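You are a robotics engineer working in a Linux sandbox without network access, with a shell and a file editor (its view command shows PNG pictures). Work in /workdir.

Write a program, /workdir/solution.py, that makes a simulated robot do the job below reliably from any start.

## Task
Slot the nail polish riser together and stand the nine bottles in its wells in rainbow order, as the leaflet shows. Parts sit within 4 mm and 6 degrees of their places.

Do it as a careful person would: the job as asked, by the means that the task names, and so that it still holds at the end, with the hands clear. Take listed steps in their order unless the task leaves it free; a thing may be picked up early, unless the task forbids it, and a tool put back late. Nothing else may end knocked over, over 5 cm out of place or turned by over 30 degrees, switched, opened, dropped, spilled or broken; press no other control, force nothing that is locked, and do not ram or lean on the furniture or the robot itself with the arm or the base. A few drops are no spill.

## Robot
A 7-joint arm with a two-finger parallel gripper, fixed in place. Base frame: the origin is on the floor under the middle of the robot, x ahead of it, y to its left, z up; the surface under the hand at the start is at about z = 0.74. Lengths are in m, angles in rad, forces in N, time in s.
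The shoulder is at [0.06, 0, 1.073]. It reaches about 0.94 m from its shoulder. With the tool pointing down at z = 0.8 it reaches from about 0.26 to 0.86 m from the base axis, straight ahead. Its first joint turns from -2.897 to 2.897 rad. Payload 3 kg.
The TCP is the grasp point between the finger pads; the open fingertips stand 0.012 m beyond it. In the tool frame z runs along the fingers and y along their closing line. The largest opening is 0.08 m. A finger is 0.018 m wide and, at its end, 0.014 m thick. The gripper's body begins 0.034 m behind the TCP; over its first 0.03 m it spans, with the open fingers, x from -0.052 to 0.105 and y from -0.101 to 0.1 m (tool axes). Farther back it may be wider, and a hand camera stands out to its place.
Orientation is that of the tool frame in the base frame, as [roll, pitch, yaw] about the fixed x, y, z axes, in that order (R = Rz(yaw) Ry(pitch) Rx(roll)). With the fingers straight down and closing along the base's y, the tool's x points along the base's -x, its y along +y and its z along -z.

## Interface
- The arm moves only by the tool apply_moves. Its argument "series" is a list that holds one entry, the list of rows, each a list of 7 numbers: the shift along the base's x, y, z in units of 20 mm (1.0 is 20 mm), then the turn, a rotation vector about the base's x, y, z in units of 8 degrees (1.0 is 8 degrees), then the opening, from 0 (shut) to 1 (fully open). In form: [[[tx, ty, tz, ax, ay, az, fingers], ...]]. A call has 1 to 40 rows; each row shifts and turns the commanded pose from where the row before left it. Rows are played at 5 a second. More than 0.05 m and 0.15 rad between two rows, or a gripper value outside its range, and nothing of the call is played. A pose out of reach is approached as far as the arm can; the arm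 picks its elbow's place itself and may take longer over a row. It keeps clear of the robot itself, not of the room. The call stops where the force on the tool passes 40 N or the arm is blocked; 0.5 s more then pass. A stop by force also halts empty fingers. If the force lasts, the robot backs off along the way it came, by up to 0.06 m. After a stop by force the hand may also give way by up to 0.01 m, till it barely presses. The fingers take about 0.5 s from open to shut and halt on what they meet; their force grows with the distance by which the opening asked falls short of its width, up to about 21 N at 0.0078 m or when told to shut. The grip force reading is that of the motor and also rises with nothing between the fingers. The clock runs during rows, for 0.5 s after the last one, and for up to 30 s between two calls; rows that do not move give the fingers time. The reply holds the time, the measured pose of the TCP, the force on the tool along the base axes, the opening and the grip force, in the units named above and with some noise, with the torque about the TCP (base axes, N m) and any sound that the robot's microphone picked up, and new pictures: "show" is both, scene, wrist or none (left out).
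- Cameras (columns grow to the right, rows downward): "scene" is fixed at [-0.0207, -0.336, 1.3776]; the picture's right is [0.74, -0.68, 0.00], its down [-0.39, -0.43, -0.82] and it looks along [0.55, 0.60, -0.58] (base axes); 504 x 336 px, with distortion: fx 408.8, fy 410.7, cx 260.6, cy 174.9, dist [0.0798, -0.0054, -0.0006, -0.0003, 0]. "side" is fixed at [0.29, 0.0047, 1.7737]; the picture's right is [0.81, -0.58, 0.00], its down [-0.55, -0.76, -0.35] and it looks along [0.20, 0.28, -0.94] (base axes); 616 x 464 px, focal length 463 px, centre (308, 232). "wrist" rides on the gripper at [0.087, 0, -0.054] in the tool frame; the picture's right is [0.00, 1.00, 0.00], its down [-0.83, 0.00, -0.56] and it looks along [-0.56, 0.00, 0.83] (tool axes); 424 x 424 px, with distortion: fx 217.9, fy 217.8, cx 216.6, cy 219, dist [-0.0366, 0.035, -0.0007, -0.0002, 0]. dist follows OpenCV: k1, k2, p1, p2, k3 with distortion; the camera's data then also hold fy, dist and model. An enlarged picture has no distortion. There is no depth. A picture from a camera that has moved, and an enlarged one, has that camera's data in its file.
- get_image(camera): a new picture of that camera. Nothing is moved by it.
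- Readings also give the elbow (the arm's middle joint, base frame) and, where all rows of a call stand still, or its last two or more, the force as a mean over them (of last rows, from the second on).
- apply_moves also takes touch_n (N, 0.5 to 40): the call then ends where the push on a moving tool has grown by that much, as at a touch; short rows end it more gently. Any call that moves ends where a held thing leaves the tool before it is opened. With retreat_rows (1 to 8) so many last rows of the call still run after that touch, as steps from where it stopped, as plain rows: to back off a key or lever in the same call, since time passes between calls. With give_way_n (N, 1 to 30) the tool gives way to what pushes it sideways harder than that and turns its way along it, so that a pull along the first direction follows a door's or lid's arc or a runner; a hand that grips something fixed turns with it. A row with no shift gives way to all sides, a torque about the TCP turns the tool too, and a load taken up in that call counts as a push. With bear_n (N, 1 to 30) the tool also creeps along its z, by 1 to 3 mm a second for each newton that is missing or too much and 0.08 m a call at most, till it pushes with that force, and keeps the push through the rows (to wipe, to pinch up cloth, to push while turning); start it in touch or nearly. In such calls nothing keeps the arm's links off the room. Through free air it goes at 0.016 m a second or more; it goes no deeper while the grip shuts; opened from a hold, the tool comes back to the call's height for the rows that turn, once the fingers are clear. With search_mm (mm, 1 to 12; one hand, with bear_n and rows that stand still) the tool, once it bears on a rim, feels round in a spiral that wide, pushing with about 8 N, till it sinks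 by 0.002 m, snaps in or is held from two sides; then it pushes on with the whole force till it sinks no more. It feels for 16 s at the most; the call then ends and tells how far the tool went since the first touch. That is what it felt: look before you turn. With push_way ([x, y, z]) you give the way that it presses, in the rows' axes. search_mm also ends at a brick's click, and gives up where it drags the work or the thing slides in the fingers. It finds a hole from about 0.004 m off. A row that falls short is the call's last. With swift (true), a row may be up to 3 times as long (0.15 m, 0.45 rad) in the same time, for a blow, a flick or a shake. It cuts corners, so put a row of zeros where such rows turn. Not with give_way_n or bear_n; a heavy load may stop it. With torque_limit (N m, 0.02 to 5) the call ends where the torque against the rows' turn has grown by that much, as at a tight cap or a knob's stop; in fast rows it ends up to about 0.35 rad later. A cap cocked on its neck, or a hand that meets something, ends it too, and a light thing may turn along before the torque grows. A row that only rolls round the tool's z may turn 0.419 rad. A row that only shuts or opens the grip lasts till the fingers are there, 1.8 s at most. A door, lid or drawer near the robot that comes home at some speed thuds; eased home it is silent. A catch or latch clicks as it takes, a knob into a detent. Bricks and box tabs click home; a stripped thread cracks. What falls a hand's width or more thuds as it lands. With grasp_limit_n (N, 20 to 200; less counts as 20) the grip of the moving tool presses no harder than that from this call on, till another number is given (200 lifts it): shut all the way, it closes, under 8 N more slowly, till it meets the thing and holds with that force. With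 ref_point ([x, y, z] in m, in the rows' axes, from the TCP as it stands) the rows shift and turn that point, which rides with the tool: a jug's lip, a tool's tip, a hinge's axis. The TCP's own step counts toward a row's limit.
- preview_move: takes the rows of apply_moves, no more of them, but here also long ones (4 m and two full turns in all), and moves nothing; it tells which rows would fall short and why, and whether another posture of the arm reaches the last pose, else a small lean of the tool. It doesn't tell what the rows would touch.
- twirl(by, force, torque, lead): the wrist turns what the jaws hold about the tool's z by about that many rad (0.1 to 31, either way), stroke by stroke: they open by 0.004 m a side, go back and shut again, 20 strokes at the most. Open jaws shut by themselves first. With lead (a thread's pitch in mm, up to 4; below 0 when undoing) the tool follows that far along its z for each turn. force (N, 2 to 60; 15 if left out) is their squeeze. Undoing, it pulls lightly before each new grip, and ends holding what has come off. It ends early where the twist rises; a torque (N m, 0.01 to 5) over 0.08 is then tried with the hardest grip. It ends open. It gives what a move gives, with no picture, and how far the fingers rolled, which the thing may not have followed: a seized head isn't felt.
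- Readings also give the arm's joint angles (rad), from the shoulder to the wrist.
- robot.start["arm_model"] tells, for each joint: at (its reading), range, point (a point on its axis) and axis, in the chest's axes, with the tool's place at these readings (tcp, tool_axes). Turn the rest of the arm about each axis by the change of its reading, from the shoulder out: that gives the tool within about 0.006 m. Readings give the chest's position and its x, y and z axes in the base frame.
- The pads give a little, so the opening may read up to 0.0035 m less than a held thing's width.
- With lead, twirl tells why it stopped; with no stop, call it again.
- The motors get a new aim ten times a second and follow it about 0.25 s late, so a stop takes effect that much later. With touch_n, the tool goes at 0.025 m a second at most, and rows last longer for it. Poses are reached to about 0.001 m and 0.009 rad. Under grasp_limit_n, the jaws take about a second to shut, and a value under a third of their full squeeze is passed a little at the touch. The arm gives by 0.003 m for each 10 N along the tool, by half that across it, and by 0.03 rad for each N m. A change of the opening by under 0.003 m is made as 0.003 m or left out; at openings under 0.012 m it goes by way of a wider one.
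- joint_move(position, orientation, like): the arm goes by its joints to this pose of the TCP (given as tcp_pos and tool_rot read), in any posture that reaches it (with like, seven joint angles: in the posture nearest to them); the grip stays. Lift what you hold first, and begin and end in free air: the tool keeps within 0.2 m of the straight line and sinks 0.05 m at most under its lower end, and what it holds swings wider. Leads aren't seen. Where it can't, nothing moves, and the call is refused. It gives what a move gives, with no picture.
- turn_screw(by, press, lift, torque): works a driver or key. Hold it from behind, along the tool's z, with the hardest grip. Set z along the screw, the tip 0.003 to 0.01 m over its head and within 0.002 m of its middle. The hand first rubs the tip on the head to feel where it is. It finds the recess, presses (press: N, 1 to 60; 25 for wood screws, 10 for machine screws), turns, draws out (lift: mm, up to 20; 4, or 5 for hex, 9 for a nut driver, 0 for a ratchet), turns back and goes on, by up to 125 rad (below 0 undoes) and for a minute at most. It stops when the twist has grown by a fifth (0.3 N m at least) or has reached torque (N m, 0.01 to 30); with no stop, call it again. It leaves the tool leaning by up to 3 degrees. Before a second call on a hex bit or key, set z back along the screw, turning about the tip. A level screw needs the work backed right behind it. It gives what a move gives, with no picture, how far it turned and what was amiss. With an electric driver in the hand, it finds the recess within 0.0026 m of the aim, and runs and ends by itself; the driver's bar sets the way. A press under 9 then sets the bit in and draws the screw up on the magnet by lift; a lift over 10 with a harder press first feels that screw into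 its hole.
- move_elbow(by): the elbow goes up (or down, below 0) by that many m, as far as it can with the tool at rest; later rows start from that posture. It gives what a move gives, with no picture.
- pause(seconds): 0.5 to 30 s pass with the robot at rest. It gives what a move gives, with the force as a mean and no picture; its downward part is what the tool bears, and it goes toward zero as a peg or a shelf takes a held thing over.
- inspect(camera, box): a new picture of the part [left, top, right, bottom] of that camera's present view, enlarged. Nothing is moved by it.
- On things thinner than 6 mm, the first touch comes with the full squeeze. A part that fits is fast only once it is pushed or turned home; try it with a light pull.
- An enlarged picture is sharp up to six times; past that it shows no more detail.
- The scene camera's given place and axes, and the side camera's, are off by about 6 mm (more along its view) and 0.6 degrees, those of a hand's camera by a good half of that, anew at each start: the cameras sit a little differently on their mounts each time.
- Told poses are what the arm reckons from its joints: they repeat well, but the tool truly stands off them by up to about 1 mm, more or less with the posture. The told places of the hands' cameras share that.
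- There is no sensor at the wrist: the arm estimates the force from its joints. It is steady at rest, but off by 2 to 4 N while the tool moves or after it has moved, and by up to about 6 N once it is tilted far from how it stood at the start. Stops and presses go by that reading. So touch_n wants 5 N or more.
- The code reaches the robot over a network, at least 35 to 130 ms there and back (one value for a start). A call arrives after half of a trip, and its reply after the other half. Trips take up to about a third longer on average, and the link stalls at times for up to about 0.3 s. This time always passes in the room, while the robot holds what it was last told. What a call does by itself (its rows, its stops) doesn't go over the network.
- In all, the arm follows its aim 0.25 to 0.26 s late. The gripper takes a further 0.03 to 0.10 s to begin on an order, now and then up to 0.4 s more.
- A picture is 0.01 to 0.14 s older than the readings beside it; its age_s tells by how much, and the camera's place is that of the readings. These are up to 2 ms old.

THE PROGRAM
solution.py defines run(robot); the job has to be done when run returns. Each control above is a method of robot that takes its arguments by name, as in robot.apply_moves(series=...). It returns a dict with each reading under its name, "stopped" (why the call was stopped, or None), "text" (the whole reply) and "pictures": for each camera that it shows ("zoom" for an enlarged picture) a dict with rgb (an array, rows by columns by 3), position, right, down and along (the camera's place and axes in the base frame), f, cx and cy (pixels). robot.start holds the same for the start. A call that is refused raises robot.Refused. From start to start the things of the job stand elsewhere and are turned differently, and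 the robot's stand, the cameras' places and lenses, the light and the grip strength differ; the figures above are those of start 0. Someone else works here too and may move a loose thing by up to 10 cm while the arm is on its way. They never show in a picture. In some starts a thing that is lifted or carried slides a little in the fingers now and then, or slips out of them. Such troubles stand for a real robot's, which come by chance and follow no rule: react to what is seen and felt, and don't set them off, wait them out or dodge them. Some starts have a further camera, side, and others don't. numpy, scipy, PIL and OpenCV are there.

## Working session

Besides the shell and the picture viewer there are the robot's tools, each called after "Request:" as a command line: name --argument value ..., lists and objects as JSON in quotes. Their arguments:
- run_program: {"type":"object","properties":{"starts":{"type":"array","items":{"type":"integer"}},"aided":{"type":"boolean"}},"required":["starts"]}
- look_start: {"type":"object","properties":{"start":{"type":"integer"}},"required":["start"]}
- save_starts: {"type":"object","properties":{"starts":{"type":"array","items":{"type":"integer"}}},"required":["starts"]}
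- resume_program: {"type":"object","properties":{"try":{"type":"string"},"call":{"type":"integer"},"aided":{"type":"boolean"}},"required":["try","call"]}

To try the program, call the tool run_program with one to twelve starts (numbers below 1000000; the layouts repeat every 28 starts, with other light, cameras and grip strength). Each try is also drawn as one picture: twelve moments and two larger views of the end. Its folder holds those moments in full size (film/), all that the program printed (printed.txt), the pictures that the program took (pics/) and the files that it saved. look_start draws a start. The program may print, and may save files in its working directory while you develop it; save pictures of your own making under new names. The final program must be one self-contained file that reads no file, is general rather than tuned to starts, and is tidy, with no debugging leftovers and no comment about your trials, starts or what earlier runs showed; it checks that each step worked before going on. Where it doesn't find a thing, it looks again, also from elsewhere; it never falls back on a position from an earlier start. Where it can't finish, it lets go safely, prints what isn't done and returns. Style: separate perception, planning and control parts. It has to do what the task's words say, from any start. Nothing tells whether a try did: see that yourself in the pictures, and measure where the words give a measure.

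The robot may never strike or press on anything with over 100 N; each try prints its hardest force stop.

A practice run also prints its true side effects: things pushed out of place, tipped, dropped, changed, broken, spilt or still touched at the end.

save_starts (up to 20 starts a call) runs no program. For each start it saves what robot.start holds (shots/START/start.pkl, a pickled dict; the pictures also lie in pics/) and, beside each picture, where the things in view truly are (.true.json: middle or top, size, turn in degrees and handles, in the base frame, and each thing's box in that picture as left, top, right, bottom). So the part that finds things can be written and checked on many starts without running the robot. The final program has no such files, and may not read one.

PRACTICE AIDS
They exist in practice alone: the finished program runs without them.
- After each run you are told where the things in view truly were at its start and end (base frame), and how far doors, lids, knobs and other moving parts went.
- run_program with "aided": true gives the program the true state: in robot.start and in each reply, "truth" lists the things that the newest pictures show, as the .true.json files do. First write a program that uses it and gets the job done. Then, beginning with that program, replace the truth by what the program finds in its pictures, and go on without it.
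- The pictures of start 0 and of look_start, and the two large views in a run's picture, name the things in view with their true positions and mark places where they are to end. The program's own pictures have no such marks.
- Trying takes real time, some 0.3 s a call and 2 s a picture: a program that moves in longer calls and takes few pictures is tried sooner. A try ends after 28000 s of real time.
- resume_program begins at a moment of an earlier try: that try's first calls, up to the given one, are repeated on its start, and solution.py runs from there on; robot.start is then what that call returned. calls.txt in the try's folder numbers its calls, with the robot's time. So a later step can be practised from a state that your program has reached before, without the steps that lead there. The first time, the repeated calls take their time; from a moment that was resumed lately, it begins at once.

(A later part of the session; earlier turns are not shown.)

View /tmp/v/s.png

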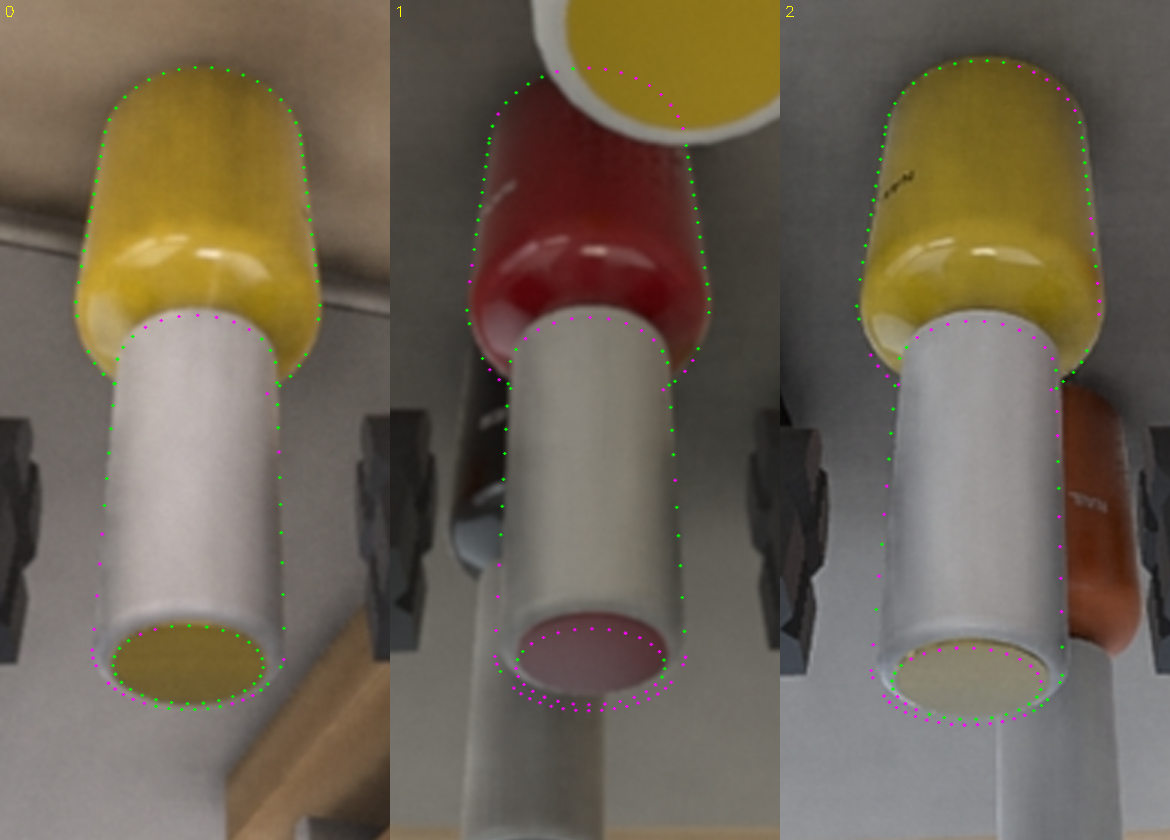

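```bash
cd /workdir && ls && wc -l src/*.py dev/*.py && cat src/10_geometry.py
```

```text
dev
pics
runs
shots
solution.py
src
start0
   360 src/10_geometry.py
   120 src/20_views.py
   188 src/25_fit.py
   215 src/30_find.py
   204 src/35_world.py
    53 src/40_reach.py
   330 src/45_plan.py
    70 src/60_control.py
   300 src/70_job.py
    43 dev/collect.py
    33 dev/explore_lib.py
    51 dev/fit0.py
    50 dev/lib.py
    16 dev/prev.py
    14 dev/sheet.py
    11 dev/show.py
    21 dev/tr.py
    69 dev/trace.py
  2148 total
"""Slots the nail polish riser together and stands the bottles in it in rainbow order.

The file has five parts: geometry (poses and shapes), perception (pictures to poses),
planning (reach, clearance, grips, free places), control (the arm) and the job itself.
Lengths are in metres, angles in radians, and poses are 4 x 4 matrices in the base frame.
"""
import itertools
from dataclasses import dataclass, field
from functools import lru_cache

import cv2
import numpy as np
from scipy.ndimage import gaussian_filter1d
from scipy.optimize import least_squares, linear_sum_assignment
from scipy.spatial.transform import Rotation

# ======================================================================================
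# Geometry
# ======================================================================================

MM = 0.001
DEG = np.pi / 180
UP = np.array([0.0, 0.0, 1.0])

OPEN = 80 * MM                      # the fingers' largest opening
TABLE_Z = 0.74
FELT_Z = TABLE_Z + 8 * MM
FELT_HALF = np.array([450, 175]) * MM
TABLE_X, TABLE_Y = (-0.7, 0.5), (-0.4, 0.19)    # the open table top, from the felt's middle
BOARD = 16 * MM                     # thickness of the base and of a shelf
SLOT_X = 105 * MM                   # slots and mortises lie this far from the middle
SLOT_DEPTH = 10 * MM
WELL_DEPTH = 10 * MM
WELL_X = np.array([-60, 0, 60]) * MM
STEP_Y = np.array([-50, 0, 50]) * MM
TREAD_Z = np.array([24, 54, 84]) * MM
TAB_HEIGHT = 16 * MM
BOTTLE_HEIGHT = 78 * MM
BOTTLE_RADIUS = 15 * MM
HOLDER_FLOOR = 5 * MM

# The leaflet's rows from the top step down, each from left to right as seen from the front.
RAINBOW = (("red", "orange", "yellow"), ("green", "teal", "blue"), ("purple", "pink", "black"))
COLOURS = sum(RAINBOW, ())


def pose_of(position=(0, 0, 0), turn=(0, 0, 0)):
    """The pose with this position and this rotation vector."""
    pose = np.eye(4)
    pose[:3, :3] = Rotation.from_rotvec(turn).as_matrix()
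    pose[:3, 3] = position
    return pose


def frame_of(position, x, y, z):
    """The pose with this position and, as nearly as can be, these axes."""
    u, _, vt = np.linalg.svd(np.column_stack([x, y, z]))
    pose = pose_of(position)
    pose[:3, :3] = u @ vt
    return pose


def flat_pose(x, y, z, yaw):
    return pose_of((x, y, z), (0, 0, yaw))


def inverse(pose):
    return np.linalg.inv(pose)


def moved(pose, points):
    return np.asarray(points) @ pose[:3, :3].T + pose[:3, 3]


def shifted(pose, shift):
    return pose_of(shift) @ pose


def turn_of(rotation):
    return Rotation.from_matrix(rotation[:3, :3]).as_rotvec()


def yaw_of(vector):
    return np.arctan2(vector[1], vector[0])


def tilt_of(pose):
    return np.arccos(np.clip(pose[2, 2], -1, 1))


def wrapped(angle, middle=0.0):
    return (angle - middle + np.pi) % (2 * np.pi) - np.pi + middle


def unit(vectors):
    vectors = np.asarray(vectors, float)
    return vectors / np.maximum(np.linalg.norm(vectors, axis=-1, keepdims=True), 1e-12)


def distance(a, b):
    """How far apart the origins of two poses are."""
    return np.linalg.norm(a[:3, 3] - b[:3, 3])


def axis_pose(foot, axis):
    """A pose at `foot` whose z runs along `axis`."""
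    hinge = np.cross(UP, axis)
    return pose_of(foot, unit(hinge) * np.arctan2(np.linalg.norm(hinge), axis[2]))


def tool_pose(position, heading, pitch=0.0, roll=0.0):
    """A pose of the hand, fingers down. Its camera looks toward `heading`; `pitch` leans it that way."""
    pose = pose_of(position)
    pose[:3, :3] = Rotation.from_euler("xyz", [roll, pitch, heading]).as_matrix() @ np.diag([-1.0, 1.0, -1.0])
    return pose


def tool_angles(pose):
    """Heading, pitch and roll of a pose of the hand; the heading is unwrapped to suit the wrist's range."""
    roll, pitch, heading = Rotation.from_matrix(pose[:3, :3] @ np.diag([-1.0, 1.0, -1.0])).as_euler("xyz")
    return np.array([wrapped(heading, yaw_of(pose[:3, 3]) + 45 * DEG), pitch, roll])


class Solid:
    """A convex body given by its faces, with its corners and with points spread over its skin."""

    def __init__(self, normals, corners, skin):
        self.normals, self.corners, self.skin = normals, corners, skin
        self.offsets = (corners @ normals.T).max(0)

    def at(self, pose):
        return Solid(self.normals @ pose[:3, :3].T, moved(pose, self.corners), moved(pose, self.skin))

    def gap(self, points):
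        """Each point's distance from the body (a little less near corners), negative inside it."""
        return (points @ self.normals.T - self.offsets).max(-1)

    def blocks(self, eye, points, margin):
        """Which lines of sight from `eye` to `points` cross the body grown by `margin`."""
        room = self.offsets + margin - self.normals @ eye
        rate = (points - eye) @ self.normals.T
        reach = room / np.where(np.abs(rate) < 1e-12, 1e-12, rate)
        enter = np.where(rate < -1e-12, reach, 0.0).max(1)
        leave = np.where(rate >= -1e-12, reach, 1.0).min(1)
        return np.maximum(enter, 0.0) < np.minimum(leave, 1.0)


def box(xs, ys, zs, spacing=6):
    """A box between these bounds (mm)."""
    ticks = [np.linspace(a, b, int(np.ceil(abs(b - a) / spacing)) + 1) for a, b in (xs, ys, zs)]
    grid = np.stack(np.meshgrid(*ticks, indexing="ij"), -1)
    on_skin = np.ones(grid.shape[:3], bool)
    on_skin[1:-1, 1:-1, 1:-1] = False
    corners = np.array(list(itertools.product(xs, ys, zs))) * MM
    return Solid(np.vstack([np.eye(3), -np.eye(3)]), corners, grid[on_skin] * MM)


def spokes(count):
    angles = np.arange(count) * 2 * np.pi / count
    return np.column_stack([np.cos(angles), np.sin(angles), np.zeros(count)])


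def cylinder(radius, bottom, top):
    """An upright cylinder (mm)."""
    heights = np.linspace(bottom, top, int((top - bottom) / 6) + 2)
    rings = [(spokes(16) * radius + UP * z) * MM for z in heights]
    skin = np.vstack(rings + [[UP * bottom * MM, UP * top * MM]])
    return Solid(np.vstack([spokes(16), UP, -UP]), np.vstack([rings[0], rings[-1]]), skin)


# An edge sample is a row of: point, tangent, the normals of the two faces that meet there, and two flags.
POINT, TANGENT, FACE, FLANK, CREASE, BRIGHT = slice(0, 3), slice(3, 6), slice(6, 9), slice(9, 12), 12, 13


def edge_samples(points, tangents, face, flank, crease=True, bright=False):
    """`crease`: the edge shows also where both faces are seen. `bright`: the face is lighter than the flank."""
    rows = np.zeros((len(points), 14))
    rows[:, POINT] = np.asarray(points) * MM
    rows[:, TANGENT], rows[:, FACE], rows[:, FLANK] = unit(tangents), unit(face), unit(flank)
    rows[:, CREASE], rows[:, BRIGHT] = crease, bright
    return rows


def line_edge(a, b, face, flank, spacing, **flags):
    a, b = np.array(a, float), np.array(b, float)
    length = np.linalg.norm(b - a)
    inset = min(2.0, 0.25 * length) / length
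    steps = np.linspace(inset, 1 - inset, max(3, int(length / spacing)))
    return edge_samples(a + np.outer(steps, b - a), b - a, face, flank, **flags)


def rectangle_edges(x, half_x, half_y, z, spacing, hole=False):
    """The rim of a level rectangle (mm), or of a rectangular hole, which is dark inside."""
    corners = [(x + i * half_x, j * half_y, z) for i, j in ((-1, -1), (1, -1), (1, 1), (-1, 1))]
    rows = []
    for a, b in zip(corners, corners[1:] + corners[:1]):
        outward = np.cross(np.subtract(b, a), UP)
        rows.append(line_edge(a, b, UP, -outward if hole else outward, spacing, bright=hole))
    return np.vstack(rows)


def ring_edges(x, radius, z, face, flank, count, **flags):
    """A level circle (mm); `face` and `flank` are normals given as (outward, upward)."""
    out = spokes(count)
    return edge_samples(out * radius + (x, 0, z), np.cross(UP, out),
                        out * face[0] + UP * face[1], out * flank[0] + UP * flank[1], **flags)


def panel_edges():
    """The stepped outline on both faces and across them, with the chamfered top of each tab."""
    outline, rows = [(75, 0), (-75, 0)], []
    for y, z in zip(STEP_Y / MM, TREAD_Z / MM):
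        outline += [(y - 25, z), (y - 8, z), (y - 8, z + 14), (y + 8, z + 14), (y + 8, z), (y + 25, z)]
        corners = np.array([(-1, -1), (1, -1), (1, 1), (-1, 1), (-1, -1)])
        shoulder, top = ([(*(corner * half + (0, y)), z + height) for corner in corners]
                         for half, height in (((4, 8), 14), ((3, 6), 16)))
        for i, across in enumerate((True, False, True, False)):
            side = unit(np.cross(np.subtract(top[i + 1], top[i]), UP))
            chamfer = np.cross(np.subtract(top[i + 1], top[i]), np.subtract(top[i], shoulder[i]))
            rows += [line_edge(*ring[i:i + 2], face, flank, 1.5 if across else 5, crease=across)
                     for ring, face, flank in ((top, UP, chamfer), (shoulder, chamfer, side))]
    outline = np.array([(0, y, z) for y, z in outline], float)
    across = np.array([4.0, 0, 0])
    normals = unit(np.cross(across, np.roll(outline, -1, 0) - outline))
    shoulders = np.arange(4, len(outline), 6)
    for i, (a, b) in enumerate(zip(outline, np.roll(outline, -1, 0))):
        if i not in shoulders:
            rows += [line_edge(a + s * across, b + s * across, normals[i], s * across, 5) for s in (-1, 1)]
            if i - 1 not in shoulders:
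                rows.append(line_edge(a - across, a + across, normals[i], normals[i - 1], 1.5))
    return np.vstack(rows)


def bottle_edges():
    profile = np.array([(0, 0), (13.5, 0), (15, 1.5), (15, 35), (13.6, 39), (10.5, 42), (7, 43.5),
                        (7, 45), (9.2, 45), (8.4, 77), (7.6, 78), (0, 78)])
    steps = np.diff(profile, axis=0)
    normals = np.column_stack([steps[:, 1], -steps[:, 0]])
    rows = [ring_edges(0, *profile[i], normals[i], normals[i - 1], 40, crease=False) for i in (1, 2, 3, 4, 5, 9, 10)]
    rows.append(ring_edges(0, *profile[8], normals[8], normals[7], 28))
    rows.append(ring_edges(0, 6.5, 78, (0, 1), (-0.1, 1), 28, bright=True))
    facets = spokes(96)
    for i in (2, 8):
        for before, out, after in zip(facets[0::2], facets[1::2], np.roll(facets, -2, 0)[0::2]):
            a, b = (out * r + UP * z for r, z in profile[i:i + 2])
            sides = [side * normals[i, 0] + UP * normals[i, 1] for side in (before, after)]
            rows.append(line_edge(a, b, *sides, 3, crease=False))
    return np.vstack(rows)


class Shape:
    """A kind of thing: solids for clearance and sight lines, edges for fitting, and the `match` a true fit has."""

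    def __init__(self, solids, edges=(), match=0.7):
        self.solids, self.match = solids, match
        self.edges = np.vstack(edges) if len(edges) else None
        self.corners = np.vstack([solid.corners for solid in solids])
        self.skin = np.vstack([solid.skin for solid in solids])
        self.middle = (self.corners.min(0) + self.corners.max(0)) / 2
        self.radius = np.linalg.norm(self.corners - self.middle, axis=1).max()


# Every part's origin is the middle of its underside. A panel's steps rise toward its +y.
BASE = Shape([box((-125, 125), (-87, 87), (0, 16))],
             [rectangle_edges(0, 125, 87, 16, 7)]
             + [rectangle_edges(x, 4.5, 75.6, 16, 6, hole=True) for x in (-105, 105)])
SHELF = Shape([box((-120, 120), (-23, 23), (0, 16))],
              [rectangle_edges(0, 120, 23, 16, 6)]
              + [rectangle_edges(x, 4.75, 8.75, 16, 3, hole=True) for x in (-105, 105)]
              + [ring_edges(x, 16.05, 16, (0, 1), (-1, 0), 28, bright=True) for x in WELL_X / MM])
PANEL = Shape([box((-4, 4), (y - 25, y + 25), (0, z)) for y, z in zip(STEP_Y / MM, TREAD_Z / MM)]
              + [box((-4, 4), (y - 8, y + 8), (z, z + 15)) for y, z in zip(STEP_Y / MM, TREAD_Z / MM)],
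              [panel_edges()], 0.55)
BOTTLE = Shape([cylinder(15, 1, 36), cylinder(11, 0, 41), cylinder(8.4, 41, 77.5)], [bottle_edges()], 0.5)
CAP, CAP_DOT = cylinder(9, 45, 78), cylinder(6.5, 77, 78)
BODY_POINTS = np.vstack([spokes(6) * 10 + UP * z for z in (9, 20, 31)]) * MM
CAP_POINTS = np.vstack([spokes(4) * 4 + UP * z for z in (51, 60, 69)]) * MM
HOLDER = Shape([box((-40, 40), (-50, 50), (0, 16))], [rectangle_edges(0, 40, 50, 16, 5)])
FELT = Shape([box((-450, 450), (-175, 175), (0, 8), 100)], [rectangle_edges(0, 450, 175, 8, 15)])


@lru_cache(maxsize=None)
def hand_solids(opening_mm):
    """The fingers at this opening, then the hand's body, its camera and the wrist, in the tool frame."""
    inner = opening_mm / 2
    fingers = [box(xs, sorted((side * inner, side * (inner + thickness))), zs, 50)
               for side in (-1, 1)
               for xs, thickness, zs in (((-9, 9), 14.5, (-8, 12)), ((-10, 10), 21, (-19, -8)),
                                         ((-11, 11), 28, (-36, -19)))]
    return fingers + [box((-22, 22), (-101, 101), (-55, -34), 50), box((-33, 33), (-104, 104), (-135, -55), 50),
                      box((-53, -22), (-30, 30), (-135, -44), 50), box((66, 106), (-20, 20), (-80, -34), 50),
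                      box((22, 90), (-12, 12), (-135, -55), 50), box((-62, 62), (-62, 62), (-290, -135), 50)]


@dataclass(eq=False)
class Thing:
    """A part or an obstacle, and where it is believed to be; while it is `lost`, where it last was."""
    name: str
    shape: Shape
    pose: np.ndarray
    lost: bool = False

    @property
    def middle(self):
        return moved(self.pose, self.shape.middle)

    def at(self, pose):
        return Thing(self.name, self.shape, pose)


def joined(name, things):
    """The things as one rigid thing, in the frame of the first."""
    solids, edges = [], []
    for thing in things:
        pose = inverse(things[0].pose) @ thing.pose
        solids += [solid.at(pose) for solid in thing.shape.solids]
        rows = thing.shape.edges.copy()
        rows[:, POINT] = moved(pose, rows[:, POINT])
        for direction in (TANGENT, FACE, FLANK):
            rows[:, direction] = rows[:, direction] @ pose[:3, :3].T
        edges.append(rows)
    return Thing(name, Shape(solids, edges, 0.5), things[0].pose)


def twins(shape):
    """The turns about its own z that leave a shape as it was (a selection, for a bottle)."""
    count = {BOTTLE: 24, PANEL: 1}.get(shape, 2)
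    return [flat_pose(0, 0, 0, 2 * np.pi * i / count) for i in range(count)]


def aligned(shape, pose, like):
    """Of the poses that put a shape in the same place as `pose` does, the one nearest to `like`."""
    if shape is BOTTLE:
        return frame_of(pose[:3, 3], *(axis_pose((0, 0, 0), pose[:3, 2] @ like[:3, :3])[:3, :3].T @ like[:3, :3].T))
    return max((pose @ twin for twin in twins(shape)), key=lambda twin: twin[:3, 0] @ like[:3, 0])


def mismatch(shape, a, b):
    """How far the shape's middle lies apart at two poses, and by what angle it is turned."""
    a = aligned(shape, a, b)
    return np.linalg.norm(moved(a, shape.middle) - moved(b, shape.middle)), np.linalg.norm(turn_of(inverse(a) @ b))


def gap_between(a, b):
    """How far two things are apart, below zero where they overlap; roughly, when they are far apart."""
    gap = np.linalg.norm(a.middle - b.middle) - a.shape.radius - b.shape.radius
    if gap > 30 * MM:
        return gap
    return min(solid.gap(moved(inverse(one.pose) @ other.pose, other.shape.skin)).min()
               for one, other in ((a, b), (b, a)) for solid in one.shape.solids)


def room_at(points, things):
    """Each point's distance from the nearest of these things."""
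    room = np.full(np.shape(points)[:-1], np.inf)
    for thing in things:
        local = moved(inverse(thing.pose), points)
        for solid in thing.shape.solids:
            room = np.minimum(room, solid.gap(local))
    return room
```

```bash
cd /workdir && cat src/00*.py src/20_views.py src/25_fit.py
```

```text
# ======================================================================================
# Perception
# ======================================================================================

def ramp(values, low, high):
    """0 at `low`, 1 at `high`, linear between and level beyond."""
    return np.clip((values - low) / (high - low), 0, 1).astype(np.float32)


def sample(image, pixels, outside=0.0):
    """The image's values at these (column, row) positions, interpolated."""
    flat = np.asarray(pixels, np.float32).reshape(-1, 2)
    padded = np.zeros((-(-len(flat) // 1024) * 1024 + 1024, 2), np.float32)
    padded[:len(flat)] = flat
    values = cv2.remap(image, padded.reshape(-1, 1024, 2), None, cv2.INTER_LINEAR,
                       borderMode=cv2.BORDER_CONSTANT, borderValue=(outside,) * 4)
    return values.reshape(len(padded), -1)[:len(flat)].reshape(pixels.shape[:-1] + image.shape[2:])


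def camera_pose(picture):
    return frame_of(picture["position"], picture["right"], picture["down"], picture["along"])


@dataclass
class Camera:
    """What has been learnt of a camera: its true place against its told one, and how the grey felt looks to it."""
    mount: np.ndarray = field(default_factory=pose_of)
    grey: np.ndarray = field(default_factory=lambda: np.full(3, 110, np.float32))


class View:
    """A picture with its camera, and with the hand and its load where the camera rides on the hand."""

    def __init__(self, picture, camera=None, tool=None, opening=OPEN, load=None):
        rgb = np.asarray(picture["rgb"])
        self.f, self.centre = picture["f"], np.array([picture["cx"], picture["cy"]])
        self.size = np.array(rgb.shape[1::-1])
        if picture.get("dist") is not None:
            lens = np.array([[self.f, 0, self.centre[0]], [0, picture.get("fy", self.f), self.centre[1]], [0, 0, 1]])
            pinhole = np.array([[self.f, 0, self.centre[0]], [0, self.f, self.centre[1]], [0, 0, 1]])
            rgb = cv2.undistort(rgb, lens, np.asarray(picture["dist"], float), None, pinhole)
        self.rgb = rgb
        self.image = cv2.GaussianBlur(rgb.astype(np.float32), (0, 0), 0.6)
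        self.told = camera_pose(picture)
        self.camera, self.tool = camera or Camera(), tool
        self.free = np.ones(rgb.shape[:2], np.float32)
        self.clear = self.free
        if tool is not None:
            hand = hand_solids(round(opening / MM))
            self.free = 1 - self.cover([moved(tool, solid.corners) for solid in hand[:7]], 2 * MM)
            carried = [] if load is None else [moved(load.pose, solid.corners) for solid in load.shape.solids]
            self.clear = self.free * (1 - self.cover(carried, 2 * MM))
        self.cache = {}

    @property
    def pose(self):
        return self.told @ self.camera.mount

    @property
    def eye(self):
        return self.pose[:3, 3]

    def project(self, points):
        """Pixel positions of points; those behind the camera come out far off the picture."""
        local = moved(inverse(self.pose), points)
        pixels = self.f * local[..., :2] / np.maximum(local[..., 2:], 1e-3) + self.centre
        return np.where(local[..., 2:] > 1e-3, np.clip(pixels, -2e4, 2e4), -2e4)

    def cover(self, hulls, margin):
        """A mask of the pixels that convex bodies with these corners take up."""
        mask = np.zeros(self.rgb.shape[:2], np.uint8)
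        for corners in hulls:
            grown = corners + margin * unit(corners - corners.mean(0))
            if (moved(inverse(self.pose), grown)[:, 2] > 2e-3).all():
                cv2.fillConvexPoly(mask, cv2.convexHull(np.round(self.project(grown)).astype(np.int32)), 1)
        return mask.astype(np.float32)


class Grid:
    """A level raster over part of the table, for pictures redrawn as seen from straight above."""

    def __init__(self, frame, xs, ys, cell):
        self.frame, self.cell = frame, cell
        self.xs, self.ys = np.arange(*xs, cell), np.arange(*ys, cell)

    def points(self, z):
        xs, ys = np.meshgrid(self.xs, self.ys)
        points = moved(self.frame, np.stack([xs, ys, np.zeros_like(xs)], -1))
        points[..., 2] = z
        return points

    def redraw(self, view, image, z):
        """The image on the level z, and a mask of the cells that it shows with the raster's area behind them."""
        pixels = view.project(self.points(z))
        eye, stretch = moved(inverse(self.frame), view.eye), (view.eye[2] - TABLE_Z) / max(view.eye[2] - z, MM)
        within = [np.abs(e + (ticks - e) * stretch - ticks.mean()) <= np.ptp(ticks) / 2
                  for e, ticks in zip(eye, (self.xs, self.ys))]
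        shown = (sample(view.clear, pixels) > 0.99) & np.outer(within[1], within[0])
        return sample(image, pixels), shown.astype(np.float32)

    def blend(self, views, image_of, z):
        """The mean of the views' images on the level z, and a mask of the cells that any of them shows."""
        images, masks = zip(*(self.redraw(view, image_of(view), z) for view in views))
        count = sum(masks)
        return sum(image * mask for image, mask in zip(images, masks)) / np.maximum(count, 1), np.minimum(count, 1)

    def pose(self, row, column, z, yaw):
        pose = self.frame @ flat_pose(self.xs[column], self.ys[row], 0, yaw)
        pose[2, 3] = z
        return pose

    def gather(self, image, offsets, yaw):
        """For each cell, the image at these offsets from it, turned by `yaw`: one layer for each offset."""
        steps = np.round(moved(flat_pose(0, 0, 0, yaw), offsets)[:, :2] / self.cell).astype(int)
        pad = np.abs(steps).max()
        padded = np.pad(image, pad)
        height, width = image.shape
        return [padded[pad + dy:pad + dy + height, pad + dx:pad + dx + width] for dx, dy in steps]


DIRECTIONS = 8


def edge_distances(view):
    """For each of several directions, every pixel's distance from an edge of the picture that faces that way."""
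    if "edges" not in view.cache:
        smooth = cv2.GaussianBlur(view.image, (0, 0), 0.8)
        gain = 160 / (cv2.GaussianBlur(smooth.mean(-1), (0, 0), 3) + 40)
        slopes = np.stack([cv2.Sobel(smooth, cv2.CV_32F, *order) * gain[..., None] for order in ((1, 0), (0, 1))])
        channel = (slopes ** 2).sum(0).argmax(-1)
        dx, dy = np.take_along_axis(slopes, channel[None, ..., None], -1)[..., 0]
        edges = cv2.Canny(dx.astype(np.int16), dy.astype(np.int16), 20, 36, L2gradient=True) > 0
        facing = np.arctan2(dy, dx)
        layers = []
        for direction in np.arange(DIRECTIONS) * np.pi / DIRECTIONS:
            chosen = edges & (np.cos(2 * (facing - direction)) > np.cos(2 * np.pi / DIRECTIONS))
            layers.append(cv2.distanceTransform((~chosen).astype(np.uint8), cv2.DIST_L2, 3))
        view.cache["edges"] = np.minimum(np.stack(layers), 255).astype(np.uint8)
    return view.cache["edges"]


def in_sight(view, points, things, margin):
    """Which points no thing hides from the view."""
    seen = np.ones(len(points), bool)
    for thing in things if len(points) else ():
        rays, offset = unit(points - view.eye), thing.middle - view.eye
        if np.linalg.norm(np.cross(rays, offset), axis=1).min() < thing.shape.radius + 2 * MM:
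            back = inverse(thing.pose)
            for solid in thing.shape.solids:
                seen &= ~solid.blocks(moved(back, view.eye), moved(back, points), margin)
    return seen


class Outline:
    """The samples of a thing's edges that a view should show, with their places and normals in the picture."""

    def __init__(self, view, thing, others, held=False):
        edges, rotation = thing.shape.edges, thing.pose[:3, :3]
        points = moved(thing.pose, edges[:, POINT])
        toward = (view.eye - points) @ rotation
        face, flank = ((edges[:, side] * toward).sum(1) > 0 for side in (FACE, FLANK))
        keep = (face != flank) | (face & flank & (edges[:, CREASE] > 0))
        self.possible = max(keep.sum(), 1)
        pixels = view.project(points)
        keep &= (sample(view.free if held else view.clear, pixels) > 0.99)
        keep &= ((pixels > 4) & (pixels < view.size - 5)).all(1)
        keep[keep] = in_sight(view, points[keep], [thing], -0.7 * MM) & in_sight(view, points[keep], others, 1 * MM)
        edges, points, self.pixels = edges[keep], points[keep], pixels[keep]
        self.view, self.local, self.bright = view, edges[:, POINT], edges[:, BRIGHT] > 0
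        self.scale = view.f / np.linalg.norm(points - view.eye, axis=1)
        self.tangents = unit(view.project(points + 1e-4 * edges[:, TANGENT] @ rotation.T) - self.pixels)
        self.normals = self.tangents[:, ::-1] * (1, -1)
        onto_face = edges[:, FACE] * (edges[:, FACE] * edges[:, FLANK]).sum(1, keepdims=True) - edges[:, FLANK]
        side = ((view.project(points + 1e-4 * onto_face @ rotation.T) - self.pixels) * self.normals).sum(1)
        self.normals *= np.where(side < 0, -1, 1)[:, None]
        self.slack = 0.6 + 0.3 * MM * self.scale

    def __len__(self):
        return len(self.local)

    def nearness(self, poses, blur):
        """For each pose of the thing, how many of the samples then lie near a like edge of the picture."""
        stride = max(1, len(self) // 120)
        local = self.local[::stride]
        pixels = np.round(self.view.project(local @ poses[:, :3, :3].transpose(0, 2, 1) + poses[:, None, :3, 3]))
        columns, rows = np.moveaxis(np.clip(pixels, 0, self.view.size - 1).astype(int), -1, 0)
        facing = np.round(yaw_of(self.normals[::stride].T) / np.pi * DIRECTIONS).astype(int) % DIRECTIONS
        gaps = edge_distances(self.view)[facing, rows, columns]
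        return np.maximum(0, 1 - gaps / (1.5 + blur * self.scale[::stride])).sum(1) * stride

    def measure(self):
        """Finds the steps in the picture across each sample: how far off they lie and how distinct they are."""
        offsets = np.arange(-9, 10) * np.maximum(self.slack, 1)[:, None] * 0.7
        along = np.array([-1.4, 0, 1.4])[:, None, None, None] * self.tangents[:, None]
        profiles = sample(self.view.image, self.pixels[:, None] + offsets[..., None] * self.normals[:, None] + along)
        profiles = profiles.mean(0)
        slopes = gaussian_filter1d(profiles, 1.0, axis=1, order=1) / 0.7
        strength = np.sqrt((slopes ** 2).mean(-1)) * 160 / (profiles.mean((1, 2))[:, None] + 40)
        strength *= ~self.bright[:, None] | (slopes.sum(-1) > 0)
        before, at, after = strength[:, :-2], strength[:, 1:-1], strength[:, 2:]
        peak = (at > before) & (at >= after)
        between = 0.5 * (after - before) / np.maximum(2 * at - before - after, 1e-6)
        self.steps = offsets[:, 1:-1] + peak * between * (offsets[:, 1:2] - offsets[:, :1])
        self.strength = peak * at
        return self

    def misses(self, pose, tolerance):
        """With the thing at `pose`: each sample's way to its best step (in units of its slack), and its weight."""
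        shifts = self.shifts(pose)
        gaps = (self.steps - shifts[:, None]) / self.slack[:, None]
        weights = ramp(self.strength, 1.2, 4) * np.exp(-0.5 * (gaps / tolerance) ** 2)
        best = (weights * np.minimum(self.strength, 25) ** 0.5).argmax(1)[:, None]
        return np.take_along_axis(gaps, best, 1)[:, 0], np.take_along_axis(weights, best, 1)[:, 0]

    def shifts(self, pose):
        return ((self.view.project(moved(pose, self.local)) - self.pixels) * self.normals).sum(1)


@dataclass
class Fit:
    """A pose fitted to pictures: the share of the edges in sight that `match`, the share `shown`, and their `count`."""
    pose: np.ndarray
    match: float = 0.0
    shown: float = 0.0
    count: int = 0


def outlines_of(thing, views, others, held=False):
    others = [other for other in others if other.name != thing.name]
    return [outline for view in views if len(outline := Outline(view, thing, others, held)) >= 8]


def settle(unknowns, outlines, pose_for, tolerances):
    """Least squares over the unknowns, each with a prior of 0 +- 1, that bring the outlines onto their steps."""
    def shifts(values):
        pose = pose_for(values)
        return np.concatenate([outline.shifts(pose) / outline.slack for outline in outlines])

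    here = shifts(unknowns)
    rates = np.column_stack([(shifts(unknowns + 1e-3 * step) - here) / 1e-3 for step in np.eye(len(unknowns))])
    for tolerance in tolerances:
        pose = pose_for(unknowns)
        gaps, weights = np.hstack([outline.misses(pose, tolerance) for outline in outlines])
        weighted = rates.T * weights / 2
        unknowns = unknowns + np.linalg.solve(weighted @ rates + np.eye(len(unknowns)), weighted @ gaps - unknowns)
    return unknowns


def fit(thing, views, others, spread, frame=None, held=False):
    """Fits a thing to the views' edges. `spread`: its doubt along (mm) and about (degrees) the axes of `frame`."""
    frame = thing.pose @ pose_of(thing.shape.middle) if frame is None else frame
    spread = np.asarray(spread, float) * np.repeat([MM, DEG], 3)
    relative = inverse(frame) @ thing.pose

    def pose_for(values):
        steps = np.atleast_2d(values) * spread
        poses = np.tile(np.eye(4), (len(steps), 1, 1))
        poses[:, :3, :3], poses[:, :3, 3] = Rotation.from_rotvec(steps[:, 3:]).as_matrix(), steps[:, :3]
        return (frame @ poses @ relative).reshape(np.shape(values)[:-1] + (4, 4))

    def refined(values):
        for tolerances in ((2.0, 1.5, 1.5, 1.0), (1.0, 0.8, 0.8)):
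            outlines = [outline.measure() for outline in outlines_of(thing.at(pose_for(values)), views, others, held)]
            if not outlines:
                return Fit(thing.pose)
            values = settle(values, outlines, pose_for, tolerances)
        weights = np.concatenate([outline.misses(pose_for(values), 1.0)[1] for outline in outlines])
        shown = max(len(outline) / outline.possible for outline in outlines)
        return Fit(pose_for(values), weights.mean(), shown, len(weights))

    random = np.random.default_rng(0)
    sway = np.linalg.norm(spread[:3]) + thing.shape.radius * np.linalg.norm(spread[3:])
    swarm, width = np.zeros((1, 6)), 1.0
    while width * sway > 1 * MM and (outlines := outlines_of(thing.at(pose_for(swarm[0])), views, others, held)):
        count = 1500 if width == 1 else 500
        swarm = np.vstack([swarm, swarm[random.integers(len(swarm), size=count)] + width * random.normal(size=(count, 6))])
        scores = sum(outline.nearness(pose_for(swarm), 0.3 * width * sway) for outline in outlines)
        scores = scores / sum(map(len, outlines)) - 0.003 * (swarm ** 2).sum(1)
        swarm, width = swarm[np.argsort(-scores)[:25]], width * 0.55
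    near, far = refined(np.zeros(6)), refined(swarm[0])
    return far if far.match > near.match + 0.01 else near


def calibrate(thing, views, others):
    """The camera's true place on the hand against its told one, from views of one thing taken from all sides."""
    seen = [fit(thing, [view], others, (6, 6, 4, 1.5, 1.5, 2)) for view in views]
    pairs = [(view, one) for view, one in zip(views, seen) if one.match > 0.55 and one.shown > 0.5]
    if len(pairs) < 4:
        return None
    outlines = [outlines_of(thing.at(one.pose), [view], others)[0].measure() for view, one in pairs]
    aims = [outline.misses(one.pose, 0.8) for outline, (_, one) in zip(outlines, pairs)]
    spread = np.array([4 * MM] * 3 + [0.4 * DEG] * 3 + [10 * MM] * 3 + [3 * DEG] * 3)

    def residuals(values):
        mount, change = (pose_of(*part) for part in (values * spread).reshape(2, 2, 3))
        rows = [values]
        for outline, (gaps, weights) in zip(outlines, aims):
            view = outline.view
            pose = view.pose @ inverse(view.told @ mount) @ thing.pose @ change
            rows.append((outline.shifts(pose) / outline.slack - gaps) * np.sqrt(weights / 2))
        return np.concatenate(rows)

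    result = least_squares(residuals, np.zeros(12), loss="soft_l1")
    if np.sqrt(np.mean(result.fun[12:] ** 2)) > 0.8:
        return None
    return pose_of(*(result.x[:6] * spread[:6]).reshape(2, 3))cat: 'src/00*.py': No such file or directory
```

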